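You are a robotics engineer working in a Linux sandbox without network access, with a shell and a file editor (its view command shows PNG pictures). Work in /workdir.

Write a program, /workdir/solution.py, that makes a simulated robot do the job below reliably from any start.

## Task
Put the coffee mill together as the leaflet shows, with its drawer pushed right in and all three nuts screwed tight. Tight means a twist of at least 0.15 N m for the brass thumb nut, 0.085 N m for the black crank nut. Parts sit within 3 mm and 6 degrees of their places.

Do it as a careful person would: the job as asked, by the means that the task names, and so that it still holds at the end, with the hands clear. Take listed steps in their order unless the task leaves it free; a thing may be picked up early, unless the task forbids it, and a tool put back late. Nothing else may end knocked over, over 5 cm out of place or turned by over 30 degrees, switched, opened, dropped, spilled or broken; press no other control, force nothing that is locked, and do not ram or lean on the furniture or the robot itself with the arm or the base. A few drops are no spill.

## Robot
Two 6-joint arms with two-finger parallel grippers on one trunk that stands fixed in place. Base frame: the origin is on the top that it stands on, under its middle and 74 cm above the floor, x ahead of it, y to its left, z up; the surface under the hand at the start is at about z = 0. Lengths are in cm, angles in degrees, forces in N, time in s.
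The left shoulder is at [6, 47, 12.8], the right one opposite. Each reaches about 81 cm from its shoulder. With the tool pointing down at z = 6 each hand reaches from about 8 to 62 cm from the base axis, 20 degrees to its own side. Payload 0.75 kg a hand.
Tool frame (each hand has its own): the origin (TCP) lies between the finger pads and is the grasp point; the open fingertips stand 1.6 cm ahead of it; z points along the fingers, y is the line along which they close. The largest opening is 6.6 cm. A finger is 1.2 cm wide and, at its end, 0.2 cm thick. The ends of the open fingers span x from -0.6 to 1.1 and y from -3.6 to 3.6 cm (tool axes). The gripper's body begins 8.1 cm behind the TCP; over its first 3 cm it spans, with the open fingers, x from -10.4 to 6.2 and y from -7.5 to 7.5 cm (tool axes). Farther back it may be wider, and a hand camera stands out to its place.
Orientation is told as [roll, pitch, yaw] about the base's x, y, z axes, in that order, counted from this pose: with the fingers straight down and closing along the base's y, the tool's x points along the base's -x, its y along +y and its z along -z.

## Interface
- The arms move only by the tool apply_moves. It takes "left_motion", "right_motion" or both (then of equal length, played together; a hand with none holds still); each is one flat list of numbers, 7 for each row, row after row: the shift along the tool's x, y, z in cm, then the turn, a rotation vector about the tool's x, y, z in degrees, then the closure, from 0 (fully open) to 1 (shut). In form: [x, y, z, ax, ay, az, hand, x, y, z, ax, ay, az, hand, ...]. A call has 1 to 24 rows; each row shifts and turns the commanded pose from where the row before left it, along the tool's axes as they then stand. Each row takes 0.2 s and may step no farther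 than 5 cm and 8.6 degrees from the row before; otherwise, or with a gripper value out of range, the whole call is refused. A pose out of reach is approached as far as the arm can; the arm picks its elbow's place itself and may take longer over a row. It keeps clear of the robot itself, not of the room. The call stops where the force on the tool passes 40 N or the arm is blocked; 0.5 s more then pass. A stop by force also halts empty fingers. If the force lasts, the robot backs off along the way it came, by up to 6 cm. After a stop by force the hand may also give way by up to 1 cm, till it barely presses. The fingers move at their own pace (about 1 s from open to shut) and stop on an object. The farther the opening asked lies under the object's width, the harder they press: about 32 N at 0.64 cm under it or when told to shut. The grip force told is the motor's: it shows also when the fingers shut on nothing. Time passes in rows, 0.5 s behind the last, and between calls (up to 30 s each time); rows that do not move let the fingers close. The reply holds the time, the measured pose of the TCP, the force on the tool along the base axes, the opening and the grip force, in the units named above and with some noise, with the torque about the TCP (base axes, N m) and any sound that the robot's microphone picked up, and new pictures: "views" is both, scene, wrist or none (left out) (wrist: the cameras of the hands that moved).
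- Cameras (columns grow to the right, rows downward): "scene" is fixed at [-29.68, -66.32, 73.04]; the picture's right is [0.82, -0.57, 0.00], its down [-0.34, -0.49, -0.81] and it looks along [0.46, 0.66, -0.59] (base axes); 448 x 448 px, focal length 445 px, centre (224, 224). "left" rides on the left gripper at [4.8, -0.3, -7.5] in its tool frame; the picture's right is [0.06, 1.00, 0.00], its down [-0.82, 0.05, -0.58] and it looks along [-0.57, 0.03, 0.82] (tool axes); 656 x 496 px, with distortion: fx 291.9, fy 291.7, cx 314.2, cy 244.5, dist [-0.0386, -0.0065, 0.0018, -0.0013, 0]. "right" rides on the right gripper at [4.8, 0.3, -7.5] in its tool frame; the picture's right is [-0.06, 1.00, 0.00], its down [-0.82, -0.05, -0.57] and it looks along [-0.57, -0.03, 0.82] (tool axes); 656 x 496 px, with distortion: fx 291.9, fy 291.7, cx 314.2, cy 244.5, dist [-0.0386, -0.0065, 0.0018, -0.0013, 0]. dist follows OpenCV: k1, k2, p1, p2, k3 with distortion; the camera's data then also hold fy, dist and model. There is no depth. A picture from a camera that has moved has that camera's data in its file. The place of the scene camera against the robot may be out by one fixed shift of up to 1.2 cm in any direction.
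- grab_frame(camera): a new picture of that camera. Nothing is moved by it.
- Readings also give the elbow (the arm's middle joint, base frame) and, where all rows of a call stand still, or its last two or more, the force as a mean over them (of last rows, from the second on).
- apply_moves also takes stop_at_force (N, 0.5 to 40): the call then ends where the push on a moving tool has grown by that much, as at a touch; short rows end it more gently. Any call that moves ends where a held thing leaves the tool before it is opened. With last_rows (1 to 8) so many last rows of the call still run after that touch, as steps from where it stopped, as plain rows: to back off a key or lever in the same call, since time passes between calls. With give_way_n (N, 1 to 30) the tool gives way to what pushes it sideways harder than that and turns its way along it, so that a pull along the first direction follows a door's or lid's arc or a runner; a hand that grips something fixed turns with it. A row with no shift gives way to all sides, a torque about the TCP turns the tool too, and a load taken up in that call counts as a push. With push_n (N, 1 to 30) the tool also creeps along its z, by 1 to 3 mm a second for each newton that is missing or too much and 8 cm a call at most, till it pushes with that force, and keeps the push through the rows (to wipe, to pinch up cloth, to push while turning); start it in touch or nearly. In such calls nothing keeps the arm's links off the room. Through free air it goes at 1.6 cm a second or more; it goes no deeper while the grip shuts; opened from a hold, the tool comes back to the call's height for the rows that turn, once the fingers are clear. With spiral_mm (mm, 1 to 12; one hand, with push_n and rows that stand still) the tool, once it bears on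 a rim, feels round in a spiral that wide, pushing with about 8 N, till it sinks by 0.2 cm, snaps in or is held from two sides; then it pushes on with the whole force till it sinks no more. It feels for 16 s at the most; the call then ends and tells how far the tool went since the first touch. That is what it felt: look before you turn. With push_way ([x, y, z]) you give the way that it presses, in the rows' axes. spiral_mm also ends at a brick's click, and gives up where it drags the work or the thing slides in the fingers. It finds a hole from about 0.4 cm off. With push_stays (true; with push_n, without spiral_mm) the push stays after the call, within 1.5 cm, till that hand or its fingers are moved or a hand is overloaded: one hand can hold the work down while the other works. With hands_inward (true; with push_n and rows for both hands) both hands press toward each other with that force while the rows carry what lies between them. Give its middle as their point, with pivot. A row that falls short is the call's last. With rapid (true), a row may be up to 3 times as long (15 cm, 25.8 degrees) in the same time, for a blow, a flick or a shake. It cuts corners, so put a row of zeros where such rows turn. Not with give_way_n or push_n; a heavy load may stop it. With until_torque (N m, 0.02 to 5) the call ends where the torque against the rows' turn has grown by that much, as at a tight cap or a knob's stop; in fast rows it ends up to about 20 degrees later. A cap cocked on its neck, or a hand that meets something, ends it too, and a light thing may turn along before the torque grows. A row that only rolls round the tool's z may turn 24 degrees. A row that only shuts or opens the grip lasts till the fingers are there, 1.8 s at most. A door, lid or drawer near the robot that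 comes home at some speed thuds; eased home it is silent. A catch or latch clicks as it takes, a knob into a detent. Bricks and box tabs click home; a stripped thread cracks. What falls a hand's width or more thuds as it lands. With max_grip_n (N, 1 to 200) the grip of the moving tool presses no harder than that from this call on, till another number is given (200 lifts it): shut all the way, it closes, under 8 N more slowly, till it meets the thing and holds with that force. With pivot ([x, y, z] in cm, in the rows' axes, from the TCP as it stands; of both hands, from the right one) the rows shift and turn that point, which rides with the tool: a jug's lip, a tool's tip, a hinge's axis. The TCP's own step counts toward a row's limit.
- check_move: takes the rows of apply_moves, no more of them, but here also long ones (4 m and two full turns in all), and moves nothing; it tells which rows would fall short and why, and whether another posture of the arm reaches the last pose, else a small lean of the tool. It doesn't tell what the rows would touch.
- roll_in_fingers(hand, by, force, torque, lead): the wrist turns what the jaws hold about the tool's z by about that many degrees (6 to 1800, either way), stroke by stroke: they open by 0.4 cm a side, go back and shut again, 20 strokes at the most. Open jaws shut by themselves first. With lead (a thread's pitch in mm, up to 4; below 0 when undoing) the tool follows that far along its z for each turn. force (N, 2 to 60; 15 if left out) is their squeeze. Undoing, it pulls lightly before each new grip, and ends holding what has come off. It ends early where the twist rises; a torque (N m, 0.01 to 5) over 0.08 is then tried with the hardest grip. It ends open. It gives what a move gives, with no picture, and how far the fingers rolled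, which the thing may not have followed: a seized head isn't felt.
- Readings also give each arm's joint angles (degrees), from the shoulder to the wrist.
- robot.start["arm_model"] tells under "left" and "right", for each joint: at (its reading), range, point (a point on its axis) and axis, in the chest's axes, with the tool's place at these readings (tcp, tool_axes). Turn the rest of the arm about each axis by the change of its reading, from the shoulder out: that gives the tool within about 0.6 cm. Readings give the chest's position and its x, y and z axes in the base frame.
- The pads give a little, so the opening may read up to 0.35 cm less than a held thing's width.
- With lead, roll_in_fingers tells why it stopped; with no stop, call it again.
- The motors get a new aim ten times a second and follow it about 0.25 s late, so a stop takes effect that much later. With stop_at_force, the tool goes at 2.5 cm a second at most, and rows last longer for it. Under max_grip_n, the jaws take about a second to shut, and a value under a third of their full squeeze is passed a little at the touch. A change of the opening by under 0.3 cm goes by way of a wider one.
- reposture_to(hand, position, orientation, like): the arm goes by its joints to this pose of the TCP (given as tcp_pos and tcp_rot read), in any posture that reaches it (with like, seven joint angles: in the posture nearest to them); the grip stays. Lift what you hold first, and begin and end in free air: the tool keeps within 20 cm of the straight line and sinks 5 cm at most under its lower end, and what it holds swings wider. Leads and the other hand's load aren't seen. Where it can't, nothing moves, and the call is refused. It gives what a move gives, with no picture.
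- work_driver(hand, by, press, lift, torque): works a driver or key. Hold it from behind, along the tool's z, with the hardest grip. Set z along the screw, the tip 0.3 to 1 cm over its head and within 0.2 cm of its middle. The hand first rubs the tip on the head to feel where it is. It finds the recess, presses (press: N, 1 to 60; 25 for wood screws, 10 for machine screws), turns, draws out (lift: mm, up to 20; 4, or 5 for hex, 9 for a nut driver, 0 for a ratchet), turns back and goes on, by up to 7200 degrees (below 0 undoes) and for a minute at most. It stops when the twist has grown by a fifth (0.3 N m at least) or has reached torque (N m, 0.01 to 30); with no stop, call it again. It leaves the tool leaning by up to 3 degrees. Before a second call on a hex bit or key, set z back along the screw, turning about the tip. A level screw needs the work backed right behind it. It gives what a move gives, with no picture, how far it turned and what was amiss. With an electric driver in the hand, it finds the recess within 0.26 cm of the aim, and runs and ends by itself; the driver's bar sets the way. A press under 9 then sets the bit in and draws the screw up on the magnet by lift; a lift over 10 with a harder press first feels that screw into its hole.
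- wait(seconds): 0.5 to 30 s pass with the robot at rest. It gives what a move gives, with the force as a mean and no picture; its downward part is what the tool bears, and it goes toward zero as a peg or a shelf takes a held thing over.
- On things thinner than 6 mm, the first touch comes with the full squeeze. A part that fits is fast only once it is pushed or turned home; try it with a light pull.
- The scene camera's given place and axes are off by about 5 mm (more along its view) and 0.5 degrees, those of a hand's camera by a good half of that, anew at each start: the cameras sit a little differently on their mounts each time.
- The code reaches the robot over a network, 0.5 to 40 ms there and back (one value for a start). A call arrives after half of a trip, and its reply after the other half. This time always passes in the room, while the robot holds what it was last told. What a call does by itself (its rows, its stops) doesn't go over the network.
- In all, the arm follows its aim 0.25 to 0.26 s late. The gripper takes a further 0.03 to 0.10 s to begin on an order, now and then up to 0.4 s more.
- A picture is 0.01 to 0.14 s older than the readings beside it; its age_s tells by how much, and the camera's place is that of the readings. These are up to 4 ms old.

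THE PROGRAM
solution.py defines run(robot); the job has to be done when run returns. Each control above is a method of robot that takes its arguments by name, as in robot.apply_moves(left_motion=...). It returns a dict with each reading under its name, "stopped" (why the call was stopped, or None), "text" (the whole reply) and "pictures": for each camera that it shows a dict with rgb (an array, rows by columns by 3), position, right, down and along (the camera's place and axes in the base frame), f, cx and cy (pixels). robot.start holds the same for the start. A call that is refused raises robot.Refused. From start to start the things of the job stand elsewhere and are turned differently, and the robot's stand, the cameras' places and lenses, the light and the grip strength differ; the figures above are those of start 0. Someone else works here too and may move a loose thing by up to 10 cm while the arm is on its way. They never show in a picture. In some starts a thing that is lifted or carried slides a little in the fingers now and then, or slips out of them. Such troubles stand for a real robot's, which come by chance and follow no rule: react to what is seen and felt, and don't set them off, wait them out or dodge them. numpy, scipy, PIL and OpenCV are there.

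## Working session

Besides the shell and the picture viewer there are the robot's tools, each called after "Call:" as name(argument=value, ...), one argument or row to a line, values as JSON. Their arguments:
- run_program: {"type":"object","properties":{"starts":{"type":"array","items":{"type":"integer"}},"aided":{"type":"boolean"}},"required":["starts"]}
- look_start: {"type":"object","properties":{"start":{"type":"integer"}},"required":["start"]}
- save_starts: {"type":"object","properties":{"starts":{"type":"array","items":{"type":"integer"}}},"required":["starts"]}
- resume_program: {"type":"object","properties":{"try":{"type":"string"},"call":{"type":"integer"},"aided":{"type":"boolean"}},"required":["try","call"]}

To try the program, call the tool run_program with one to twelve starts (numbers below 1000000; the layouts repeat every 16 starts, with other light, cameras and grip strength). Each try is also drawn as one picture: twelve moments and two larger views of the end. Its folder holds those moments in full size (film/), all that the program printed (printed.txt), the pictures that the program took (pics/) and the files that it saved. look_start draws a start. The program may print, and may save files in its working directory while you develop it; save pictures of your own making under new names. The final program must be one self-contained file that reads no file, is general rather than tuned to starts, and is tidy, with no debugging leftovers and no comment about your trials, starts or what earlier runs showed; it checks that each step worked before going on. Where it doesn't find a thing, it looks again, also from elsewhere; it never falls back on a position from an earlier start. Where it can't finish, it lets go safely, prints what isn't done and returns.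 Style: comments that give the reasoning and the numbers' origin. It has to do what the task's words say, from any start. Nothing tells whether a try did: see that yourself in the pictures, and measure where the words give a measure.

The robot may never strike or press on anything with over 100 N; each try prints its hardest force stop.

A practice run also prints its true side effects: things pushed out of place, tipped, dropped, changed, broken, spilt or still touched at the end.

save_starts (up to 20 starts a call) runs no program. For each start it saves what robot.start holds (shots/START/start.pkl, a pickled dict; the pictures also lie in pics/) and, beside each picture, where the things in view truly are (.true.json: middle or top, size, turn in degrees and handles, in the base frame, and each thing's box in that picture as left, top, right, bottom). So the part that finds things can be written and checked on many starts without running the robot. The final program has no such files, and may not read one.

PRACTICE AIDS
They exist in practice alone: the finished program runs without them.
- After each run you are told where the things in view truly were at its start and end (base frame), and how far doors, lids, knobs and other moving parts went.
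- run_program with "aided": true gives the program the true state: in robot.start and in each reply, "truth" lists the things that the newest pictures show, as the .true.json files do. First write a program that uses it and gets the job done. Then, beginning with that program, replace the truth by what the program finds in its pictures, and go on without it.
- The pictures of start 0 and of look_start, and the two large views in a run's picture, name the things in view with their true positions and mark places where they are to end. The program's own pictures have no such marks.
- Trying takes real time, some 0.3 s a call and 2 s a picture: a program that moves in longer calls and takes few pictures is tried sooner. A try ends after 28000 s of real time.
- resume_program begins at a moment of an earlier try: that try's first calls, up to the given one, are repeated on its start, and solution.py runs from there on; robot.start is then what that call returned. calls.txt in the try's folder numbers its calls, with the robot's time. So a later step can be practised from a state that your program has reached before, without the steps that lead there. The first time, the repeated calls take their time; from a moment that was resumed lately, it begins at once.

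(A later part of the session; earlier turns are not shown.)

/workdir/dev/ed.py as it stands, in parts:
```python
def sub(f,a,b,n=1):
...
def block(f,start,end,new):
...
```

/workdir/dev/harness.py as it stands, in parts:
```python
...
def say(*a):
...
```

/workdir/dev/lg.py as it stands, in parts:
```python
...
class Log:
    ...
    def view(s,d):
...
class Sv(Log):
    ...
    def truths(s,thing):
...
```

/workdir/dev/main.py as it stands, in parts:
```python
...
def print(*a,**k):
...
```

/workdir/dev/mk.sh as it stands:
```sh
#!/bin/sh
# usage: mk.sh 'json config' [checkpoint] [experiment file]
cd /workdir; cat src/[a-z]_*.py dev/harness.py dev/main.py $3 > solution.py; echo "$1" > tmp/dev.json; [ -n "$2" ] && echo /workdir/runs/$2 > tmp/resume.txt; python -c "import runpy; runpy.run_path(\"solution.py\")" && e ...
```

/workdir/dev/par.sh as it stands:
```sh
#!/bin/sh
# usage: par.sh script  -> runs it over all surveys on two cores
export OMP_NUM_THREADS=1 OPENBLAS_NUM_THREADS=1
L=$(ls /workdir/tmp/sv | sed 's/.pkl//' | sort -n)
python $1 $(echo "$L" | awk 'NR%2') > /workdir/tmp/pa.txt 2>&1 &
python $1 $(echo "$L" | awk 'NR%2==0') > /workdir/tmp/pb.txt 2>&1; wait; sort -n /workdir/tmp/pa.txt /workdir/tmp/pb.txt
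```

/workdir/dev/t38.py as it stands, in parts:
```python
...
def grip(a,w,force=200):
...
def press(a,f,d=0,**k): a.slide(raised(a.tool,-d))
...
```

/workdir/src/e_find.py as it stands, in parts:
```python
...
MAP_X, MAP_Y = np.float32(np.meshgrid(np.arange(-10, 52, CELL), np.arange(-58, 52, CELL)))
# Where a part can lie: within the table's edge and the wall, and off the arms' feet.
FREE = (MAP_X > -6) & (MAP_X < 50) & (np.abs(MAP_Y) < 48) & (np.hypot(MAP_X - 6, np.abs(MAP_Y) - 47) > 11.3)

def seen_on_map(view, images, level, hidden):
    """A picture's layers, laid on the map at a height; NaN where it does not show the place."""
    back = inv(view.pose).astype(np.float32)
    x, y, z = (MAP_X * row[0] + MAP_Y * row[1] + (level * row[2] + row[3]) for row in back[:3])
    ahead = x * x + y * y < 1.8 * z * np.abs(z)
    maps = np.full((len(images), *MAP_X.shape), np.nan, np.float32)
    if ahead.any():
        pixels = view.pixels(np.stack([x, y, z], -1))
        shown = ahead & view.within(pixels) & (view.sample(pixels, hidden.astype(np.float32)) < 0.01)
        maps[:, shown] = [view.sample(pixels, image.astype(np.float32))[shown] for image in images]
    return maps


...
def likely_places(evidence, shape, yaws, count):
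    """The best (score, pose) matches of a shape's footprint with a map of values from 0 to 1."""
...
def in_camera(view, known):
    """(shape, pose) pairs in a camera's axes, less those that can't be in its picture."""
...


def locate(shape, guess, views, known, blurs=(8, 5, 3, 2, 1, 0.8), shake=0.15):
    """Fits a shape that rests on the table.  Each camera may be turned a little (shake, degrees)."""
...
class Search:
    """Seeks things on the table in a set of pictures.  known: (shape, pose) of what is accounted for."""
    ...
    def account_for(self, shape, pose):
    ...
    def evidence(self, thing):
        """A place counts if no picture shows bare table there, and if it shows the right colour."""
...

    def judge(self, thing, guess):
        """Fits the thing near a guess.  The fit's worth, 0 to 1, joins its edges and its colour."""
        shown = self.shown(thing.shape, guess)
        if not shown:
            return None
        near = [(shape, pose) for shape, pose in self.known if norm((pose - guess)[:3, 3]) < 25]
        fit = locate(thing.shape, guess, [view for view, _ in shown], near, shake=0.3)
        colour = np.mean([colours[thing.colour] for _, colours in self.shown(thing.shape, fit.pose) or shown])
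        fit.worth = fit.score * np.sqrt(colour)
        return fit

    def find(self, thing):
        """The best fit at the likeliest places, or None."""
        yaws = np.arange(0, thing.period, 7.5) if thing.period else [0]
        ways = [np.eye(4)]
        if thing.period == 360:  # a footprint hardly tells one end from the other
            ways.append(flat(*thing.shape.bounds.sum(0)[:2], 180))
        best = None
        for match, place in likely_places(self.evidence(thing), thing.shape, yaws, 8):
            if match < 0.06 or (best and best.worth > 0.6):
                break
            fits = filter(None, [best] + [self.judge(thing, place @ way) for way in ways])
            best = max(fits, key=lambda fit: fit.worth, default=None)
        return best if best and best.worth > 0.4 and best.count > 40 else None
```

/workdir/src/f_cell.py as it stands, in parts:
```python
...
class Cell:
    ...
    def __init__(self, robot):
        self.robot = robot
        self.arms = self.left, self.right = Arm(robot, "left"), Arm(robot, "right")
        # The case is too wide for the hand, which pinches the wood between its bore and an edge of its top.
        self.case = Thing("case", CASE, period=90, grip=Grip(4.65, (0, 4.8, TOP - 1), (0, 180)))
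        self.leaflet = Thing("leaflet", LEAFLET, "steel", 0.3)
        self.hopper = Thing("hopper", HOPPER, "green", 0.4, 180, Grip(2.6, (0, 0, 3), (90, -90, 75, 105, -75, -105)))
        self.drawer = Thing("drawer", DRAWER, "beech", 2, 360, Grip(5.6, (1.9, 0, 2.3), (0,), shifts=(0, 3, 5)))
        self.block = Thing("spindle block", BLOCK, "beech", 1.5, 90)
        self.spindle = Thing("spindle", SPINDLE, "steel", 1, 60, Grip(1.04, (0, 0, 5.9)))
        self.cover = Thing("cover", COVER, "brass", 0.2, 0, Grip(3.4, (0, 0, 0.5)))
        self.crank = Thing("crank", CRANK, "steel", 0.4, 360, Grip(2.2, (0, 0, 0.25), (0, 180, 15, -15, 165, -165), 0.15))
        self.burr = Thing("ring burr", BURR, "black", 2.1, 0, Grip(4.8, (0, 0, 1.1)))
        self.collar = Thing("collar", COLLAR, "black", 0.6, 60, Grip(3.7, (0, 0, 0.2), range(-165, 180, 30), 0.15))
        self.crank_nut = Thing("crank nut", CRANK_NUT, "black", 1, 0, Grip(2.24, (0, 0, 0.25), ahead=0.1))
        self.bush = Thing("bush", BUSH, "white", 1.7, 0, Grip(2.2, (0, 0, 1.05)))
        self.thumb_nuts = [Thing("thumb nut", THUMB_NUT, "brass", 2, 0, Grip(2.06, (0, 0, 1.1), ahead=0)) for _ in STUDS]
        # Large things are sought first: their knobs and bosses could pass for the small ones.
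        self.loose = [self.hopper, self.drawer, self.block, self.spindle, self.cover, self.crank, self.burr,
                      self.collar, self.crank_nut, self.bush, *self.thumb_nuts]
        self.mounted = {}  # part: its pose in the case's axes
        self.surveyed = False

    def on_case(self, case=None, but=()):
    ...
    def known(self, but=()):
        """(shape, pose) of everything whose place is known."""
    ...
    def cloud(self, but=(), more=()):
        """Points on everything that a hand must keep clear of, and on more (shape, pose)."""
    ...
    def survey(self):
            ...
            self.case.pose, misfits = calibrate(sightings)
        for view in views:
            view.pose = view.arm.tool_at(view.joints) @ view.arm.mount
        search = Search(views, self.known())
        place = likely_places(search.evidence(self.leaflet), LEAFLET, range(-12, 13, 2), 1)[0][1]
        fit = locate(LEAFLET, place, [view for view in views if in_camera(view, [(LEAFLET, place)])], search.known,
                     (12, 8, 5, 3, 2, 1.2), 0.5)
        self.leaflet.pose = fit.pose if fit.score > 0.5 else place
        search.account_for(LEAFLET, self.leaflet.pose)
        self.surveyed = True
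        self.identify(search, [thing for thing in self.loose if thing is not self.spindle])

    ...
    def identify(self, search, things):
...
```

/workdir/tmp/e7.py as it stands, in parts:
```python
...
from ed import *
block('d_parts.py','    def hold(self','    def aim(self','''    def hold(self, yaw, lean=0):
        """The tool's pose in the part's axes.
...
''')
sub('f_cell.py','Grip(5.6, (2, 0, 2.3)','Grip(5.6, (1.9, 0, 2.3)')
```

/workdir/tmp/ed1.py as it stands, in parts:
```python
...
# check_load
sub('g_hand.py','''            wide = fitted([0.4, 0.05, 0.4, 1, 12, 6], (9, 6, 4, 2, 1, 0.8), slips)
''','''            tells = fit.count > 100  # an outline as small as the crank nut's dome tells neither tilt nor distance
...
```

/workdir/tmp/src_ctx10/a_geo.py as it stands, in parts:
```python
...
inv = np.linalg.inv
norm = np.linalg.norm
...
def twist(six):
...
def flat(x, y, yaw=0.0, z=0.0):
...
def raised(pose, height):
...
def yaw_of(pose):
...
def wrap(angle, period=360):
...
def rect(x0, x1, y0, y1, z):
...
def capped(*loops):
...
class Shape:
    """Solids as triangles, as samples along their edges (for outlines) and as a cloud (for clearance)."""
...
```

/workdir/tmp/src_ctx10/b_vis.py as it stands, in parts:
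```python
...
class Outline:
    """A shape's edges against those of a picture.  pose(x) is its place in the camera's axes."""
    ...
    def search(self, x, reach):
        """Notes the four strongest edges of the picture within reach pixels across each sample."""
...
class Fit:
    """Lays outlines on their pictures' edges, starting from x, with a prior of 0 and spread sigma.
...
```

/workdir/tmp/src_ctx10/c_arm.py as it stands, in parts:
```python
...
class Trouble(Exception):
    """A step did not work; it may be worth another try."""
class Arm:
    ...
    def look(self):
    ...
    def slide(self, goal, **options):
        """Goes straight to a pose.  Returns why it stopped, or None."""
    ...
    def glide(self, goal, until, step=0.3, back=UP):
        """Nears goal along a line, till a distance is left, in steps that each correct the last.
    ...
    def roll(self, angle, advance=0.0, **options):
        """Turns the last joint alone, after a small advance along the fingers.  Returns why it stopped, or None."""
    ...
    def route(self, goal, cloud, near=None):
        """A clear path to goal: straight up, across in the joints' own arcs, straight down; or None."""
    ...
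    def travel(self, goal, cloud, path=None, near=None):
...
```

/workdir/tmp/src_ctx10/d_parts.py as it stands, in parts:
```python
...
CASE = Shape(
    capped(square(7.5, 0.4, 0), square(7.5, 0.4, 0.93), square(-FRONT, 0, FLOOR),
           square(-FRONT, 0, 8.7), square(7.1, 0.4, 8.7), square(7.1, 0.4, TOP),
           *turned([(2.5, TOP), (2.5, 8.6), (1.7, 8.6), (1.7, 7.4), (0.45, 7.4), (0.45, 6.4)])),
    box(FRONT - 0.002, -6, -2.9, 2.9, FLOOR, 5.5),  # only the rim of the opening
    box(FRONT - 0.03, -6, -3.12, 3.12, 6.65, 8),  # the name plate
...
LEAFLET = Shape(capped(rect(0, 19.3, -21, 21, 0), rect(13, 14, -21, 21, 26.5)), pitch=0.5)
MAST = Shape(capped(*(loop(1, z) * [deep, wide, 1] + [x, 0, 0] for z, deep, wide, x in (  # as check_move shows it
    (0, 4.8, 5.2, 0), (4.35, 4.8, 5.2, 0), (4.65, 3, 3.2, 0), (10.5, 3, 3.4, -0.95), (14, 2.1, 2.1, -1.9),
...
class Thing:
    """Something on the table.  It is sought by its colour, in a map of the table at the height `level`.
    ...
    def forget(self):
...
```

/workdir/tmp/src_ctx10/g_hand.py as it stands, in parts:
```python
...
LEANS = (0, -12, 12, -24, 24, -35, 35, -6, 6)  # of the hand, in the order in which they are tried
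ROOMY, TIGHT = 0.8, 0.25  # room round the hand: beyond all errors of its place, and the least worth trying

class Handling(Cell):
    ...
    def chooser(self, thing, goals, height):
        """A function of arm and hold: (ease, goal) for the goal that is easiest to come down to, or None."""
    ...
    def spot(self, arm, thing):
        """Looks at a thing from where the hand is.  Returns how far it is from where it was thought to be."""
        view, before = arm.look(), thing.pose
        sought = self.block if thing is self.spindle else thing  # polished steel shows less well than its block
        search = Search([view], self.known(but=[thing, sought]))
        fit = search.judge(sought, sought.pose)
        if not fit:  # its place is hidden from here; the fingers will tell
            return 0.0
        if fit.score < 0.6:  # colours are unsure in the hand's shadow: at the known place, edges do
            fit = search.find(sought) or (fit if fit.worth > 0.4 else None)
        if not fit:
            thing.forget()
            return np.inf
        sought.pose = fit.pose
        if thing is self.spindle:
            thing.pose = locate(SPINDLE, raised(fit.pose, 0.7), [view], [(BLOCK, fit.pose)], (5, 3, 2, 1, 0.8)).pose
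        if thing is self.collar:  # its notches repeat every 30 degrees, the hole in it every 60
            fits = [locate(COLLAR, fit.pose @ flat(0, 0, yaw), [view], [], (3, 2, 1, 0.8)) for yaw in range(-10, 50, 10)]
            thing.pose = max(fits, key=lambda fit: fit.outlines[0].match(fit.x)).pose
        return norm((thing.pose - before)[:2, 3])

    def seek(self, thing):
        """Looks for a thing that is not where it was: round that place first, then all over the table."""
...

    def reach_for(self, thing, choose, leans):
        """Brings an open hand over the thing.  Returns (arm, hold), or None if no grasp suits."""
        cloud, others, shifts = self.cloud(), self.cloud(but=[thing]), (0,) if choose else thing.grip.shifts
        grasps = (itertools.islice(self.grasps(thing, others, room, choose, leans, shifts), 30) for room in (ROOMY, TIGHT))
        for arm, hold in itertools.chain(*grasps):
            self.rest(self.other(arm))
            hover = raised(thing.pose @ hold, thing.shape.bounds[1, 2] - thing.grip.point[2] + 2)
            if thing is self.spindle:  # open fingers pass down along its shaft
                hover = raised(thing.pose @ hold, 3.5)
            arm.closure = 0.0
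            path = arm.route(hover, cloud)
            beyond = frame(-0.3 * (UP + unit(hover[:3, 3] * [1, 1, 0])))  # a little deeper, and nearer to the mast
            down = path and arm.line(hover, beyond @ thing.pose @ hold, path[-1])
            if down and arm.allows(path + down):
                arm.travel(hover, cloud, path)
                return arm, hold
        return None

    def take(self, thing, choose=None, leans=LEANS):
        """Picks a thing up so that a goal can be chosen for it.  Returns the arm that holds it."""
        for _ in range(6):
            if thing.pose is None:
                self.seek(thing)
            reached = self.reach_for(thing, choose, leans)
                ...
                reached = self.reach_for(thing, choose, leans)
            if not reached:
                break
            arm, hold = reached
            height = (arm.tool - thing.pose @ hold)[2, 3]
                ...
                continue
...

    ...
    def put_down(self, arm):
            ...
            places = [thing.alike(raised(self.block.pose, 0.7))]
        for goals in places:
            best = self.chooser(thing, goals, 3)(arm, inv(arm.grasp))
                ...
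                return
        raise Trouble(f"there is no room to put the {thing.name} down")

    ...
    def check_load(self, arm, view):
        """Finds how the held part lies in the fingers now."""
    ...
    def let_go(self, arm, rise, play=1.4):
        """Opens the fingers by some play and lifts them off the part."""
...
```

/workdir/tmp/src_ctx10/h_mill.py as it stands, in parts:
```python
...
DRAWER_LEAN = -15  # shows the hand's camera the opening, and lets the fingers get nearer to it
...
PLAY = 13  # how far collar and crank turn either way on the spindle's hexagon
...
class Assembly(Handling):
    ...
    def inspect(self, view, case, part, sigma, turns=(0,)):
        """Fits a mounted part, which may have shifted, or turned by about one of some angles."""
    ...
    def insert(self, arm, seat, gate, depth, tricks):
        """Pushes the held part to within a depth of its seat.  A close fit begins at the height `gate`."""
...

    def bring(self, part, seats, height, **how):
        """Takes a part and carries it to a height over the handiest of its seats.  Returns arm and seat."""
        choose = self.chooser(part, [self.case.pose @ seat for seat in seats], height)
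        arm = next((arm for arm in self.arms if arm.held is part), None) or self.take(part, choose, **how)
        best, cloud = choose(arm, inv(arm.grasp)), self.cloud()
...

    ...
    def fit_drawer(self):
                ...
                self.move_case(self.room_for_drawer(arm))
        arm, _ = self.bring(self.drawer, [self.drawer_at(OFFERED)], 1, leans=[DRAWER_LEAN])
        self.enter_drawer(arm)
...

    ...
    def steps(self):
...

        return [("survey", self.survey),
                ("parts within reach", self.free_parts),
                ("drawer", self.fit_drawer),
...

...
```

```bash
cd /workdir; python - <<'E'
import sys; sys.path.insert(0,'dev')
from ed import *
block('e_find.py','# Where a part can lie','\n\ndef seen_on_map','''# Where a part can lie: between the table's edge, whose corners are cut, and the wall, and off the arms' feet.
FREE = ((MAP_X > np.maximum(-6, np.minimum(0.75 * np.abs(MAP_Y) - 31, 6))) & (MAP_X < 50) & (np.abs(MAP_Y) < 48)
        & (np.hypot(MAP_X - 6, np.abs(MAP_Y) - 47) > 11.3))
''')
block('e_find.py','    def judge(self',None,'''    def judge(self, thing, guess):
        """Fits the thing near a guess.  The fit's worth joins its edges and its colour.

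        Shine and shade leave a part 0.4 to 0.9 of its colour.  The right thing is worth over 0.5, others under 0.4.
        """
        shown = self.shown(thing.shape, guess)
        if not shown:
            return None
        near = [(shape, pose) for shape, pose in self.known if norm((pose - guess)[:3, 3]) < 25]
        fit = locate(thing.shape, guess, [view for view, _ in shown], near, shake=0.3)
        colour = np.mean([colours[thing.colour] for _, colours in self.shown(thing.shape, fit.pose) or shown])
        fit.worth = fit.score * np.sqrt(min(colour / 0.55, 1))
        return fit

    def find(self, thing):
        """The best fit at the likeliest places, or None."""
        def better(best, guess):
            return max(filter(None, (best, self.judge(thing, guess))), key=lambda fit: fit.worth, default=None)

        yaws = np.arange(0, thing.period, 7.5) if thing.period else [0]
        about = flat(*2 * thing.shape.cloud.mean(0)[:2], 180)  # a footprint hardly tells one end from the other
        best = None
        for match, place in likely_places(self.evidence(thing), thing.shape, yaws, 8):
            if match < 0.06 or (best and best.worth > 0.68):
                break
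            best = better(best, place)
            if thing.period == 360:
                best = better(best, place @ about)
        if best and thing.period == 360:
            best = better(best, best.pose @ about)
        return best if best and best.worth > 0.45 and best.count > 40 else None


''')
sub('f_cell.py','''        search.account_for(LEAFLET, self.leaflet.pose)
''','''        for corner in itertools.product((-0.7, 0.7), repeat=2):  # with a margin: its white edge could pass for the crank
            search.account_for(LEAFLET, self.leaflet.pose @ flat(*corner))
''')
E
grep -n "class Shape" -A48 src/a_geo.py
```

```text
149:class Shape:
150-    """Solids as triangles, as samples along their edges (for outlines) and as a cloud (for clearance)."""
151-
152-    def __init__(self, *lofts, pitch=0.1):
153-        self.corners = corners = np.concatenate([loft.reshape(-1, 3) for loft in lofts])
154-        triangles, edges, first = [], [], 0
155-        for loft in lofts:
156-            rows, n = loft.shape[:2]
157-            here = first + np.arange(rows * n).reshape(rows, n)
158-            first += rows * n
159-            beside = np.roll(here, -1, 1)
160-            a, b, c, d = here[:-1], beside[:-1], beside[1:], here[1:]
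161-            faces = unit(np.cross(corners[c] - corners[a], corners[d] - corners[b]))
162-            triangles += [np.stack(t, -1).reshape(-1, 3) for t in ((a, b, c), (a, c, d))]
163-            for ends, other in ((b, np.roll(faces, 1, 0)), (d, np.roll(faces, 1, 1))):
164-                edges.append((a.ravel(), ends.ravel(), other.reshape(-1, 3), faces.reshape(-1, 3)))
165-        triangles = np.concatenate(triangles)
166-        a, b, c = np.moveaxis(corners[triangles], 1, 0)
167-        area = norm(np.cross(b - a, c - a), axis=1) / 2
168-        self.triangles = triangles[area > 1e-7]
169-
170-        # A Kronecker sequence spreads the cloud evenly over the surface: about one point per 0.3 cm^2.
171-        k = np.arange(np.clip(int(area.sum() / 0.3), 200, 3500)) + 0.5
172-        face = np.searchsorted(np.cumsum(area), k / len(k) * area.sum())
173-        u, v = np.sqrt(k * 0.7549 % 1)[:, None], (k * 0.5698 % 1)[:, None]
174-        self.cloud = a[face] * (1 - u) + b[face] * u * (1 - v) + c[face] * u * v
175-        self.bounds = np.array([corners.min(0), corners.max(0)])
176-
177-        start, end, side1, side2 = (np.concatenate(column) for column in zip(*edges))
178-        length, bend = norm(corners[start] - corners[end], axis=1), (side1 * side2).sum(1)
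179-        count = np.where((length > 1e-5) & (bend < 0.9999), np.maximum(1, np.round(length / pitch)), 0).astype(int)
180-        edge = np.repeat(np.arange(len(count)), count)
181-        share = (np.arange(len(edge)) - np.repeat(np.cumsum(count) - count, count) + 0.5) / count[edge]
182-        self.points = corners[start[edge]] * (1 - share[:, None]) + corners[end[edge]] * share[:, None]
183-        self.tangents = unit(corners[end[edge]] - corners[start[edge]])
184-        self.sides = side1[edge], side2[edge]
185-        self.outward = unit(side1[edge] + side2[edge])
186-        self.sharp = bend[edge] < np.cos(np.radians(28))  # gentler bends are the facets of a round
187-
188-    def outline(self, pose, others=()):
189-        """The edge samples that a camera sees (pose: in its axes), and which of them end a face's view."""
190-        to_eye = inv(pose)[:3, 3] - self.points
191-        faces1, faces2 = ((side * to_eye).sum(1) > 0 for side in self.sides)
192-        index = np.flatnonzero((faces1 != faces2) | (self.sharp & faces1 & faces2))
193-        lifted = apply(pose, self.points[index] + 0.015 * self.outward[index])
194-        seen = lifted[:, 2] > 1
195-        for shape, where in (*others, (self, pose)):
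196-            seen[seen] = ~shape.hides(where, lifted[seen])
197-        return index[seen], (faces1 != faces2)[index[seen]]
```

```bash
cd /workdir; python - <<'E'
import sys; sys.path.insert(0,'dev')
from ed import *
sub('f_cell.py','''        for corner in itertools.product((-0.7, 0.7), repeat=2):  # with a margin: its white edge could pass for the crank
            search.account_for(LEAFLET, self.leaflet.pose @ flat(*corner))
''','''        search.account_for(self.leaflet.shape, self.leaflet.pose)
''')
sub('f_cell.py','Thing("leaflet", LEAFLET, "steel"','Thing("leaflet", ROUND_LEAFLET, "steel"')
sub('d_parts.py','''MAST = Shape(''','''ROUND_LEAFLET = Shape(capped(rect(-0.8, 20, -21.8, 21.8, 0), rect(12.5, 14.5, -21.8, 21.8, 27)), pitch=9)  # with a margin
MAST = Shape(''')
sub('g_hand.py','fit.worth > 0.4 else','fit.worth > 0.45 else')
E
cd dev; cat > t51.py <<'E'
from lg import *
import time
for n in map(int,sys.argv[1:]):
    L=Sv(n); c=L.cell; t0=time.process_time()
    s=Search(L.V,c.known())
    place=likely_places(s.evidence(c.leaflet),LEAFLET,range(-12,13,2),1)[0][1]
    fit = locate(LEAFLET, place, [view for view in L.V if in_camera(view, [(LEAFLET, place)])], s.known,(12, 8, 5, 3, 2, 1.2), 0.5)
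    s.account_for(ROUND_LEAFLET,fit.pose)
    c.identify(s,[t for t in c.loose if t is not c.spindle]); out=[]
    for t in c.loose:
        if t.pose is None: out.append(t.name+' NONE'); continue
        q=min(L.truths(t),key=lambda q:norm((q-t.pose)[:2,3])); d=norm((q-t.pose)[:2,3]); y=wrap(yaw_of(q)-yaw_of(t.pose),t.period or 1)
        if d>1.7 or (t.period>60 and abs(y)>6): out.append('%s %.1f %.0f'%(t.name,d,y))
    print(n,'cpu %.0f'%(time.process_time()-t0),*out,flush=True)
E
sh par.sh t51.py | tr '\n' ';'; cd ..; cat dev/tr.sh; for s in 35 36 39 41 45; do grep -E "UNWEDGED|TOOFAR|SETTLED" runs/030_start$s/trace.txt | sed 's/TRUE \[[^]]*\]//g; s/ t[0-9]* z[0-9.]*//g'; done
```

```text
0 cpu 8;1 cpu 9;2 cpu 8;3 cpu 8;4 cpu 8;5 cpu 7;6 cpu 8;7 cpu 8;9 cpu 8;11 cpu 8;12 cpu 7;13 cpu 8;14 cpu 7;15 cpu 8;20 cpu 7;27 cpu 7;34 cpu 7;42 cpu 7;43 cpu 7;45 cpu 8;48 cpu 7;49 cpu 8;50 cpu 8;51 cpu 8;52 cpu 8;53 cpu 8;54 cpu 7;55 cpu 7;56 cpu 7;#!/bin/sh
# tr.sh run from to [pattern]
r=$(echo $1 | sed 's/s/_start/'); awk -v a=$2 -v b=$3 '/^\[[0-9]+ /{n=substr($1,2)+0} n>=a&&n<=b' /workdir/runs/$r/trace.txt | grep -v '^  \|Traceback\|CHECKP' | grep -E "${4:-.}" | sed 's/  */ /g; s/\[ /[/g; s/the left tool went since the first touch/went/; s/the right tool went since the first touch/went/; s/stopped in row [0-9]* (.* hand): //; s/it sank and bears again, or is held from two sides/SANK/' | cut -c1-${W:-190}
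[761 953] UNWEDGED [ 0.03 -0.15  0.01]  y-155  y-102  y-90  y152
[764 955] TOOFAR 17.204  y-134  y-87  y-75  y-92
[766 957] SETTLED  y-164  y-104  y-104  y143
[804 1047] UNWEDGED [ 0.07 -0.04 -0.01]  y-95  y-104  y-90  y-80
[807 1049] TOOFAR 14.422  y-74  y-87  y-75  y-89
[809 1051] SETTLED  y-102  y-102  y-102  y-86
[847 1095] UNWEDGED [0.02 0.01 0.  ]  y-90  y-32  y-89  y-77
[850 1097] TOOFAR 11.090  y-70  y-23  y-80  y-92
[852 1099] SETTLED  y-94  y-33  y-93  y-80
[825 1093] UNWEDGED [ 0.02  0.07 -0.02]  y-33  y-36  y-92  y-50
[828 1096] TOOFAR 8.991  y-12  y-25  y-82  y-90
[830 1098] SETTLED  y-34  y-32  y-92  y-51
[857 1055] UNWEDGED [-0.38  0.01 -0.01]  y85  y-94  y-86  y-75
[860 1057] TOOFAR 5  y106  y-73  y-66  y-92
[862 1059] SETTLED  y88  y-95  y-87  y-73
```

```bash
cd /workdir; python - <<'E'
import sys; sys.path.insert(0,'dev')
from ed import *
block('h_mill.py','        arm.roll(-PLAY - 8)  #','        say("SETTLED"','''        for turn in (-PLAY - 8, 2 * PLAY + 5, -PLAY):  # drags the two too far, then straight, then centres the spindle
            arm.roll(turn)
''')
block('h_mill.py','    def inspect(','        fit.pose = self.mounted[part] @ twist','''    def inspect(self, view, case, part, sigma):
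        """Fits a mounted part, which may have shifted."""
        base = inv(view.pose) @ case
        others = [(CASE, base)] + [(shape, inv(view.pose) @ pose) for shape, pose in self.on_case(case, but=[part])]
        fit = Fit([Outline(view, part.shape, lambda x: base @ self.mounted[part] @ twist(x), others)],
                  np.zeros(6), sigma, (5, 3, 2, 1, 0.8))
''')
E
cat runs/030_start36/printed.txt runs/030_start34/printed.txt; grep -n TROUBLE runs/030_start36/trace.txt runs/030_start34/trace.txt | cut -c1-150
```

```text
TROUBLE parts within reach the case has not followed the hand; The mill is put together.
t 1070
TROUBLE parts within reach the case has not followed the hand; TROUBLE drawer the drawer does not go in; TROUBLE collar the collar could not be picked up; TROUBLE collar stopped in row 18 (right hand): the force on the tool passed its limit; TROUBLE collar stopped in row 5 (right hand): the force on the tool passed its limit ; TROUBLE collar stopped in row 18 (right hand): the force on the tool passed its limit; TROUBLE collar stopped in row 18 (right hand): the force on the tool passed its limit; TROUBLE collar stopped in row 4 (right hand): the force on the tool passed its limit ; Not done: collar, crank, crank nut, hands clear
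t 994
runs/030_start36/trace.txt:12:[91 117] TROUBLE Trouble('the case has not followed the hand') ["    r=f(s,*a,**k); say(name,_show(a) if args else '','-
runs/030_start34/trace.txt:12:[91 120] TROUBLE Trouble('the case has not followed the hand') ["    r=f(s,*a,**k); say(name,_show(a) if args else '','-
runs/030_start34/trace.txt:77:[237 307] TROUBLE Trouble('the drawer does not go in') ['    ~~~~~~~~~~~~~~~~~^^^^^', '    raise Trouble("the drawer doe
runs/030_start34/trace.txt:324:[731 921] TROUBLE Trouble('the collar could not be picked up') ['                  ~~~~~~~~~^^^^^^^', '    raise Troubl
runs/030_start34/trace.txt:326:[746 964] TROUBLE Trouble('stopped in row 18 (right hand): the force on the tool passed its limit at 50 N (the readings
runs/030_start34/trace.txt:328:[751 967] TROUBLE Trouble('stopped in row 5 (right hand): the force on the tool passed its limit at 40 N (the readings 
runs/030_start34/trace.txt:330:[762 977] TROUBLE Trouble('stopped in row 18 (right hand): the force on the tool passed its limit at 48 N (the readings
runs/030_start34/trace.txt:332:[774 987] TROUBLE Trouble('stopped in row 18 (right hand): the force on the tool passed its limit at 47 N (the readings
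runs/030_start34/trace.txt:334:[779 990] TROUBLE Trouble('stopped in row 4 (right hand): the force on the tool passed its limit at 40 N (the readings 
```

```bash
cd /workdir; W=170 sh dev/tr.sh 030s34 60 110; echo; W=200 sh dev/tr.sh 030s34 160 275 'ENTER|TROUBLE|glide|STOP'; W=170 sh dev/tr.sh 030s36 60 110
```

```text
[61 62] DONE survey cpu 25
[69 101] sight -> (18.27 -2.89 0.01 y0.6 t0.1) 0.83 TRUE [18.5, -3.0] y-90 t0 z0.0
[75 107] glide -> True (0, 0.6) [0.04 0.04 0.09 0.04 0.05 -0.05] F [0. -3. 4.]
[78 110] sight -> (18.40 -2.13 0.02 y-3.3 t0.1) 0.80 TRUE [18.6, -2.2] y-94 t0 z0.0
[80 112] sight -> (20.28 -1.23 0.08 y-1.7 t0.1) 0.75 TRUE [20.5, -1.3] y-92 t0 z0.0
[82 113] sight -> (22.57 -0.45 0.08 y1.8 t0.3) 0.77 TRUE [22.8, -0.6] y-89 t0 z0.0
[84 115] sight -> (22.56 -0.44 0.05 y1.9 t0.3) 0.80 TRUE [22.8, -0.6] y-89 t0 z0.0
[86 116] sight -> (22.53 -0.45 0.05 y1.9 t0.2) 0.84 TRUE [22.8, -0.6] y-89 t0 z0.0
[88 117] sight -> (22.50 -0.46 0.02 y1.9 t0.1) 0.81 TRUE [22.8, -0.6] y-89 t0 z0.0
[91 120] sight -> (22.49 -0.42 0.02 y1.8 t0.1) 0.84 TRUE [22.8, -0.6] y-89 t0 z0.0
[91 120] TROUBLE Trouble('the case has not followed the hand') [" r=f(s,*a,**k); say(name,_show(a) if args else '','->',_show(r),*(extra(s,r,*a,**k) if extra else ())); r
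[95 126] move_case (22.49 -0.43 0.00 y1.8 t0.0) -> None (22.49 -0.43 0.00 y1.8 t0.0) TRUE [22.8, -0.6] y-89 t0 z0.0
[100 142] reach_for -> right (0.09 -0.32 2.65 y105.0 t12.0)
[101 142] spot right thumb nut -> 0.03 (6.49 -5.97 0.05 y1.3 t0.0) 0.84 TRUE [6.6, -5.8] y-68 t0 z0.0
[104 145] glide -> True (1.1, 1.5) [0. -0.15 0.98 0.07 0.14 -0.37] F [0. 2. 4.]
[105 145] spot right thumb nut -> 0.01 (6.48 -5.96 0.06 y1.0 t0.0) 0.85 TRUE [6.6, -5.8] y-68 t0 z0.0
[109 149] glide -> True (0,) [0.02 -0.11 -0.06 -0.28 -0.05 -0.26] F [-0. -7. 2.]

[169 213] glide -> True (1.1, 1.5) [-0.01 0.18 1.06 0.13 0.01 -0.3 ] F [-1. -2. 5.]
[174 217] glide -> True (0,) [-0.03 0. 0.01 0.1 0.2 0.11] F [-1. -0. 4.]
[189 232] glide -> True (0,) [-0.06 -0.14 0.09 -0.52 -0. -0.04] F [-2. 9. 1.] TRUE [13.2, 5.4] y-117 t3 z1.2
[192 241] ENTER [-17.01 -0.66 0.96] [-0.11 -1.53 0.36] TRUE [13.3, 4.9] y-118 t2 z0.8 TRUE [25.0, -0.5] y-117 t0 z0.0
[206 255] glide -> True (0,) [-0.06 -0.07 0.11 -0.22 0. -0.27] F [-0. 0. 4.] TRUE [13.2, 5.3] y-117 t2 z1.2
[209 265] ENTER [-16.59 -0.41 0.72] [0.91 -2.92 -0.92] TRUE [13.3, 4.8] y-117 t3 z0.6 TRUE [25.1, -0.6] y-116 t0 z0.0
[220 276] glide -> True (0,) [-0.04 0.04 -0.12 -0.09 0.01 -0.87] F [0. -6. 4.] TRUE [13.5, 5.3] y-117 t1 z1.2
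[223 285] ENTER [-16.61 -0.54 1.27] [0.07 0.85 3.12] TRUE [13.6, 4.9] y-114 t1 z1.2 TRUE [25.1, -0.6] y-116 t0 z0.0
[233 295] glide -> True (0,) [0.05 -0.04 0.03 -0.38 0.02 0.3 ] F [0. 9. 1.] TRUE [13.3, 5.0] y-116 t2 z1.2
[236 304] ENTER [-16.88 -0.74 0.72] [0.48 -2.83 0.51] TRUE [13.5, 4.4] y-117 t3 z0.7 TRUE [25.3, -0.8] y-115 t0 z0.0
[237 307] TROUBLE Trouble('the drawer does not go in') [' ~~~~~~~~~~~~~~~~~^^^^^', ' raise Trouble("the drawer does not go in")']
[251 321] glide -> True (0,) [0.05 0.12 0.15 0.09 -0.2 0.27] F [-1. -5. 1.] TRUE [13.6, 4.9] y-115 t2 z1.2
[254 331] ENTER [-15.15 -0.03 1.19] [-0.17 0.67 -0.27] TRUE [15.1, 4.0] y-115 t0 z1.1 TRUE [25.3, -0.8] y-115 t0 z0.0
[261 338] glide -> True (0, 0.7) [-0. -0.04 -0.05 0.1 0.16 0.12] F [-2. 11. -3.] TRUE [18.3, 2.6] y-115 t1 z1.2
[274 350] glide -> True (0, 1.2) [0.04 0.06 -0.03 0.05 -0.21 0.08] F [-1. -2. 4.]
[64 63] DONE survey cpu 23
[69 98] sight -> (18.55 2.03 0.03 y1.4 t0.1) 0.87 TRUE [18.5, 2.0] y-90 t0 z0.0
[75 104] glide -> True (0, 0.6) [0.11 -0.1 -0.02 0.17 -0.01 -0.02] F [0. -1. 4.]
[78 106] sight -> (18.51 2.27 -0.01 y-0.4 t0.1) 0.68 TRUE [18.5, 2.3] y-92 t0 z0.0
[80 108] sight -> (18.53 2.62 0.07 y-1.8 t0.2) 0.70 TRUE [18.4, 2.6] y-93 t0 z0.0
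[82 110] sight -> (18.54 2.65 0.08 y-1.8 t0.1) 0.72 TRUE [18.5, 2.6] y-93 t0 z0.0
[84 112] sight -> (20.46 3.34 0.10 y2.3 t0.1) 0.75 TRUE [20.4, 3.3] y-89 t0 z0.0
[86 113] sight -> (20.43 3.35 0.08 y2.2 t0.1) 0.71 TRUE [20.4, 3.3] y-89 t0 z0.0
[88 114] sight -> (20.44 3.34 0.07 y2.2 t0.2) 0.73 TRUE [20.3, 3.3] y-89 t0 z0.0
[91 117] sight -> (20.41 3.32 0.03 y2.3 t0.1) 0.85 TRUE [20.3, 3.3] y-89 t0 z0.0
[91 117] TROUBLE Trouble('the case has not followed the hand') [" r=f(s,*a,**k); say(name,_show(a) if args else '','->',_show(r),*(extra(s,r,*a,**k) if extra else ())); r
[95 124] move_case (20.40 3.31 0.00 y2.3 t0.0) -> None (20.40 3.31 0.00 y2.3 t0.0) TRUE [20.3, 3.3] y-89 t0 z0.0
[98 138] reach_for -> right (0.09 -0.32 2.65 y105.0 t12.0)
[99 138] spot right thumb nut -> 0.18 (7.65 -5.69 0.07 y-0.2 t0.0) 0.86 TRUE [7.3, -5.5] y-63 t0 z0.0
[102 141] glide -> True (1.1, 1.5) [-0.13 0.01 1.1 -0.06 -0.08 -0.06] F [-1. 1. 5.]
[103 141] spot right thumb nut -> 0.01 (7.64 -5.70 0.12 y1.9 t0.0) 0.83 TRUE [7.3, -5.5] y-63 t0 z0.0
[107 145] glide -> True (0,) [-0.07 -0.03 0.01 -0.23 0.09 0.08] F [0. -1. 5.]
[110 148] check_load -> fit 0.80/155 [-0.01 -0.01 0.01 0.02 -0.42 -0.05] w1.94 grasp [0.26 -0.01 2.64] TRUE [7.3, -5.4] y-63 t0 z2.7
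```

```bash
cd /workdir; for d in runs/02[4-8]_* runs/030_*; do echo -n "$(basename $d | sed 's/_start/s/'):$(grep -c ENTER $d/trace.txt) "; done; echo; for d in runs/026_* runs/030_*; do echo "$(basename $d): $(cut -c1-300 $d/printed.txt | head -1)"; done
```

```text
024s11:1 024s12:1 024s13:1 024s14:1 024s4:1 024s9:2 025s10:2 025s11:1 025s12:1 025s13:1 025s14:1 025s15:0 025s3:1 025s4:1 025s5:1 025s9:4 026s18:1 026s20:1 026s21:1 026s23:1 026s26:2 026s27:1 026s29:1 026s31:1 027s26: 028s26: 030s34:5 030s35:1 030s36:1 030s39:2 030s41:1 030s42:2 030s43:1 030s45:1 
026_start18: The mill is put together.
026_start20: TROUBLE hopper stopped in row 10 (left hand): the held thing left the tool; the comma; TROUBLE hopper the hopper has left the fingers; TROUBLE first thumb nut the thumb nut could not be picked up; TROUBLE first thumb nut the thumb nut could not be picked up; TROUBLE first thumb nut the thumb nut cou
026_start21: TROUBLE crank the right arm can't go straight to [17.9  0.4 20.1]; TROUBLE crank the crank lay wrong in the fingers; The mill is put together.
026_start23: TROUBLE parts within reach the mill is not where it was; TROUBLE drawer right in the right arm has no clear way to [ 6.6 -8.3  8.3]; The mill is put together.
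026_start26: TROUBLE first thumb nut the right arm falls short of its way; TROUBLE first thumb nut the right arm falls short of its way; TROUBLE first thumb nut there is no room to put the thumb nut down; TROUBLE first thumb nut there is no room to put the thumb nut down; TROUBLE first thumb nut there is no room
026_start27: TROUBLE first thumb nut the thumb nut could not be picked up; TROUBLE first thumb nut the thumb nut could not be picked up; TROUBLE first thumb nut the thumb nut could not be picked up; TROUBLE first thumb nut the thumb nut could not be picked up; TROUBLE first thumb nut the thumb nut could not be p
026_start29: TROUBLE parts within reach the mill is not where it was; TROUBLE parts within reach the mill is not where it was; The mill is put together.
026_start31: The mill is put together.
030_start34: TROUBLE parts within reach the case has not followed the hand; TROUBLE drawer the drawer does not go in; TROUBLE collar the collar could not be picked up; TROUBLE collar stopped in row 18 (right hand): the force on the tool passed its limit; TROUBLE collar stopped in row 5 (right hand): the force on
030_start35: The mill is put together.
030_start36: TROUBLE parts within reach the case has not followed the hand; The mill is put together.
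030_start39: The mill is put together.
030_start41: The mill is put together.
030_start42: TROUBLE first thumb nut the thumb nut could not be picked up; TROUBLE first thumb nut the thumb nut could not be picked up; TROUBLE first thumb nut the thumb nut could not be picked up; TROUBLE first thumb nut the thumb nut could not be picked up; TROUBLE first thumb nut the thumb nut could not be p
030_start43: TROUBLE first thumb nut the thumb nut could not be picked up; TROUBLE first thumb nut the thumb nut could not be picked up; TROUBLE first thumb nut the thumb nut could not be picked up; TROUBLE first thumb nut the thumb nut could not be picked up; TROUBLE first thumb nut the thumb nut could not be p
030_start45: The mill is put together.grep: runs/027_start26/trace.txt: No such file or directory
grep: runs/028_start26/trace.txt: No such file or directory
```

```bash
cd /workdir; cat dev/t38.py; grep -h "reach_for" runs/030_*/trace.txt runs/026_*/trace.txt -A1 | grep -A1 -E "t(24|35)" | grep -v '^--' | cut -c1-90 | paste - - | cut -c1-150
```

```text
"""whole job on the kinematic stand-in, with vision stubbed: t38.py layouts..."""
from t26 import *
S.say=lambda *a:None; S._true=lambda n:(); S._txt=lambda r:''
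Assembly.sight=lambda s,a,but=():(None,s.case.pose)
class X: pass
def insp(s,v,case,part,*a):
    f=X(); f.pose=s.mounted[part]; f.score=.9; f.x=np.zeros(6); return f
Assembly.inspect=insp; Handling.spot=lambda s,a,t:0; Handling.check_load=lambda s,a,v:None; Arm.look=lambda a:None
g=Arm.grip; WIDTH=0
def grip(a,w,force=200):
    r=g(a,w,force)
    if w==0: a.width=1.85 if force==5 else WIDTH; a.closure=1-a.width/6.6
    return r
Arm.grip=grip
def press(a,f,d=0,**k): a.slide(raised(a.tool,-d))
Arm.press=press
ro=Arm.roll
def roll(a,angle,adv=0,**k):
    for _ in range(40): ro(a,angle/40,adv/40)
    a.torque=np.array([0,0,.3 if k or angle==2.5 else a.torque[2]]); a.reply={}
Arm.roll=roll
Arm.slack=lambda a:np.zeros(6)
tk=Handling.take
def take(s,t,*a,**k):
    global WIDTH; WIDTH=t.grip.width; arm=tk(s,t,*a,**k); lean=180-tilt_of(arm.tool)
    if lean>3: print('%s:%s%.0f'%(t.name,arm.name[0],lean),end=' ')
    return arm
Handling.take=take
pd=Handling.put_down
def put(s,a):
    t=a.held; pd(s,a); print('PUT',t.name,t.pose[:2,3].round(),'%.0f'%yaw_of(t.pose),end=' ')
Handling.put_down=put
mv=Assembly.move_case
def move(s,g):
    global WIDTH; WIDTH=4.65; print('case',gap(g,s.case.pose)[[0,1,5]].round(),end=' '); return mv(s,g)
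Assembly.move_case=move
for a in sys.argv[1:]:
  n=int(a)
  for y in (2,-3):
    if (n,y) in ((1,-3),(12,-3)) and 0: continue
    Cell_rest=Cell.rest; Cell.rest=lambda s,a:None; c=cell(n,y); Cell.rest=Cell_rest; F=c.robot
    if abs(c.case.pose[1,3]-y)>1: continue
    for arm in c.arms:
        q=arm.joints_for(arm.rest_pose()); T=arm.chain(q)[0]; h=arm.name
        F.o.update({h+'_tcp_pos':T[:3,3],h+'_tcp_rot':fake.Rotation.from_matrix(T[:3,:3]@FINGERS_DOWN).as_euler('xyz',degrees=True),h+'_joint angles':np.insert(q,2,0)}); arm.read(F.o); F.arms[h].read(F.o)
    missing=[t for t in c.loose if t.pose is None]
    Handling.seek=lambda s,t:(_ for _ in ()).throw(Trouble('missing'))
    print('\n',n,y,end=': '); t0=time.time()
    for name,f in c.steps()[1:]:
        t=time.time()
        try: f()
        except Trouble as e: print('!!',name,e,end=' ')
        if time.time()-t>6: print('(%s %.0fs)'%(name,time.time()-t),end=' ')
    print('cpu %.0f'%(time.time()-t0),end='',flush=True)
[99 132] reach_for  -> right (-0.00 -0.64 2.54 y90.0 t24.0)	[100 132] spot right thumb nut -> 0.06 (6.92 -5.73 0.05 y3.6 t0.0) 0.78 TRUE [6.5, -5.8] y
[684 895] reach_for  -> right (-0.19 0.71 1.94 y105.0 t24.0)	[685 895] spot right crank nut -> 0.34 (3.29 -33.33 -0.10 y-2.0 t0.0) 0.74 TRUE [3.3, -33
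[384 404] reach_for  -> right (-0.23 -0.88 2.39 y75.0 t35.0)	[385 404] spot right thumb nut -> 0.26 (1.55 -7.08 0.15 y3.1 t0.0) 0.74 TRUE [1.9, -7.5] 
[95 126] reach_for  -> right (0.23 -0.88 2.39 y105.0 t35.0)	[96 126] spot right thumb nut -> 0.08 (7.90 -5.28 0.07 y-1.0 t0.0) 0.81 TRUE [7.9, -5.3] y
[123 154] reach_for  -> right (-0.00 -0.64 2.54 y90.0 t24.0)	[124 154] spot right thumb nut -> 0.04 (7.87 -4.50 0.09 y-0.2 t0.0) 0.83 TRUE [7.9, -4.5]
[498 400] reach_for  -> right (-0.23 -0.88 2.39 y75.0 t35.0)	[499 400] spot right thumb nut -> 0.27 (6.36 -5.80 0.08 y1.3 t0.0) 0.77 TRUE [6.6, -5.8] 
[336 216] reach_for  -> left (-0.48 -0.83 7.20 y-120.0 t24.0)	[337 216] spot left spindle -> 0.20 (5.25 34.43 0.66 y30.4 t0.0) 0.63 TRUE [6.0, 34.6] y
[117 161] reach_for  -> right (-0.00 -0.64 2.54 y90.0 t24.0)	[118 161] spot right thumb nut -> 0.09 (6.61 -5.56 0.07 y0.1 t0.0) 0.79 TRUE [6.5, -5.8] 
[388 409] reach_for  -> right (0.17 -0.62 2.54 y-75.0 t24.0)	[389 409] spot right thumb nut -> 0.04 (1.32 -7.21 0.28 y1.5 t0.0) 0.70 TRUE [1.9, -7.5] 
[438 442] reach_for  -> right (0.17 -0.62 2.54 y-75.0 t24.0)	[439 442] spot right thumb nut -> 0.01 (1.32 -7.18 0.30 y2.3 t0.0) 0.84 TRUE [1.9, -7.5] 
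```

```bash
cd /workdir; python - <<'E'
import sys; sys.path.insert(0,'dev')
from ed import *
sub('g_hand.py','''ROOMY, TIGHT =''','''SLIGHT_LEANS = (0, -12, 12, -6, 6)  # with more, pressing a part home tends to tip it in the fingers
ROOMY, TIGHT =''')
sub('h_mill.py','''    def bring(self, part, seats, height, **how):''','''    def bring(self, part, seats, height):''')
sub('h_mill.py','''        arm = next((arm for arm in self.arms if arm.held is part), None) or self.take(part, choose, **how)''','''        leans = {self.drawer: [DRAWER_LEAN], self.spindle: LEANS}.get(part, SLIGHT_LEANS)
        arm = next((arm for arm in self.arms if arm.held is part), None) or self.take(part, choose, leans)''')
sub('h_mill.py',''', 1, leans=[DRAWER_LEAN])''',''', 1)''')
sub('g_hand.py','''            if not reached:
                break
''','''            if not reached:  # perhaps it is not where it seemed to be
                thing.forget()
                break
''')
block('g_hand.py','        for goals in places:','        raise Trouble(f"there is no room to put','''        while places:
            best = self.chooser(thing, places.pop(0), 3)(arm, inv(arm.grasp))
            path = best and arm.route(raised(best[1] @ inv(arm.grasp), 3), cloud)
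            if not path:
                continue
            arm.travel(None, cloud, path)
            self.check_load(arm, arm.look())
            goal = best[1] @ inv(arm.grasp)
            if arm.glide(goal, 0.3, 0.6) or (arm.tool - goal)[2, 3] < 0.9:
                arm.press(2, 0.3)
                thing.pose = best[1]
                self.let_go(arm, thing.shape.bounds[1, 2] - thing.grip.point[2] + 1.5)
                return
            arm.slide(raised(arm.tool, 3), pace=0.4)  # something is in the way there
            places = [[other for other in goals if norm((other - best[1])[:2, 3]) > 5] for goals in places]
''')
sub('h_mill.py','''                ("parts within reach", self.free_parts),''','''                ("finding all parts", self.seek_missing),
                ("parts within reach", self.free_parts),''')
sub('g_hand.py','''    def reach_for(''','''    def seek_missing(self):
        """What has not been seen would not be kept clear of."""
        for thing in self.loose:
            if thing.pose is None:
                self.seek(thing)

    def reach_for(''')
E
cd dev; export OMP_NUM_THREADS=1 OPENBLAS_NUM_THREADS=1; (python t38.py 0 2 4 6 8 10 12 14 > ../tmp/pa.txt 2>&1 & python t38.py 1 3 5 7 9 11 13 15 > ../tmp/pb.txt 2>&1; wait); cat ../tmp/pa.txt ../tmp/pb.txt; cd ..; sh dev/mk.sh '{"cap":2800}'
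```

```text
 0 2: case [  2.   1. -24.] drawer:l15 case [-2. -3. 24.] spindle:l12 thumb nut:r12 cpu 10
 0 -3: case [  1.   3. -32.] drawer:l15 case [-1. -1. 32.] spindle:l12 thumb nut:r12 crank:r12 cpu 11
 2 -3: !! finding all parts missing case [0. 0. 0.] PUT drawer [18. 26.] -90 case [4. 1. 0.] thumb nut:r12 PUT thumb nut [ 14. -32.] 90 (parts within reach 8s) case [  1.   1. -28.] drawer:l15 case [-5. -0. 28.] thumb nut:r12 !! second thumb nut missing crank nut:r12 cpu 16
 4 2: case [1. 1. 0.] thumb nut:r12 PUT thumb nut [ 16. -24.] 90 case [  0.   1. -20.] drawer:l15 case [-1. -4. 20.] cpu 15
 4 -3: case [4. 2. 0.] thumb nut:r6 PUT thumb nut [ 16. -24.] 0 (parts within reach 7s) case [  1.   2. -24.] drawer:l15 case [-5. -2. 24.] crank:r12 cpu 17
 6 2: !! finding all parts missing case [  2.   1. -24.] drawer:l15 case [-2. -3. 24.] !! spindle missing cpu 8
 6 -3: !! finding all parts missing case [  1.   3. -32.] drawer:l15 case [-1. -1. 32.] !! spindle missing cpu 9
 8 2: case [  3.   0. -24.] drawer:l15 case [-3. -2. 24.] bush:r12 crank nut:r12 cpu 10
 8 -3: case [  1.   3. -32.] drawer:l15 case [-1. -1. 32.] bush:r12 crank nut:r12 cpu 11
 10 2: case [  1.   2. -20.] drawer:l15 case [-1. -4. 20.] spindle:l12 thumb nut:r12 crank nut:r12 cpu 11
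 12 2: case [  1.   1. -24.] drawer:l15 case [-1. -3. 24.] spindle:l12 cpu 10
 12 -3: case [  1.   3. -32.] drawer:l15 case [-1. -1. 32.] spindle:l12 cover:r12 cpu 10
 14 2: !! finding all parts missing case [  1.   1. -24.] drawer:l15 case [-1. -3. 24.] ring burr:l12 !! second thumb nut missing !! crank nut missing cpu 9
 14 -3: !! finding all parts missing case [  1.   3. -32.] drawer:l15 case [-1. -1. 32.] ring burr:l12 !! second thumb nut missing !! crank nut missing cpu 9
 1 2: !! finding all parts missing case [  0.   1. -24.] drawer:l15 case [ 0. -3. 24.] spindle:l12 !! ring burr missing cover:r12 cpu 9
 1 -3: !! finding all parts missing case [  1.   3. -32.] drawer:l15 case [-1. -1. 32.] spindle:l12 !! ring burr missing thumb nut:r12 cover:r12 cpu 10
 3 2: case [  1.   2. -20.] drawer:l15 case [-1. -4. 20.] spindle:l24 thumb nut:r12 crank nut:r12 cpu 10
 5 2: case [  1.   2. -20.] drawer:l15 case [-1. -4. 20.] spindle:l24 thumb nut:r12 crank nut:r12 cpu 12
 5 -3: case [  1.   3. -32.] drawer:l15 case [-1. -1. 32.] spindle:l24 thumb nut:r12 crank nut:r12 cpu 12
 7 2: case [1. 0. 0.] thumb nut:r24 PUT thumb nut [ 12. -32.] 0 case [  2.   0. -24.] drawer:l15 case [-3. -2. 24.] thumb nut:r12 cpu 14
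 7 -3: case [3. 2. 0.] thumb nut:r6 PUT thumb nut [ 26. -36.] 0 (parts within reach 7s) case [ 3. -1. 20.] drawer:l15 case [ -6.   1. -20.] cpu 18
 9 -3: !! finding all parts missing case [  1.   3. -32.] drawer:l15 case [-1. -1. 32.] thumb nut:r12 !! second thumb nut missing bush:r12 crank nut:r24 PUT crank nut [ 20. -22.] -150 cpu 11
 11 2: case [1. 2. 0.] thumb nut:r24 PUT thumb nut [ 14. -26.] -60 case [  2.   0. -20.] drawer:l15 case [-3. -4. 20.] spindle:l12 crank nut:r12 cpu 15
 11 -3: case [4. 4. 0.] PUT thumb nut [ 14. -26.] 0 (parts within reach 8s) case [  0.   2. -20.] drawer:l15 case [-4. -4. 20.] spindle:l12 crank nut:r12 cpu 18
 13 2: !! finding all parts missing case [3. 0. 0.] thumb nut:l6 PUT thumb nut [32. 36.] -120 (parts within reach 9s) case [  1.   1. -20.] drawer:l15 case [-4. -3. 20.] spindle:l12 cover:r12 !! crank nut missing cpu 19
 15 2: case [0. 0. 0.] PUT drawer [14. 22.] -90 case [  1.  -2. -32.] drawer:l15 case [-1. -0. 32.] spindle:l12 bush:r12 cpu 12
 15 -3: case [0. 0. 0.] PUT drawer [12. 21.] -60 case [  1.   3. -32.] drawer:l15 case [-1. -1. 32.] spindle:l12 bush:r12 cpu 12built
```

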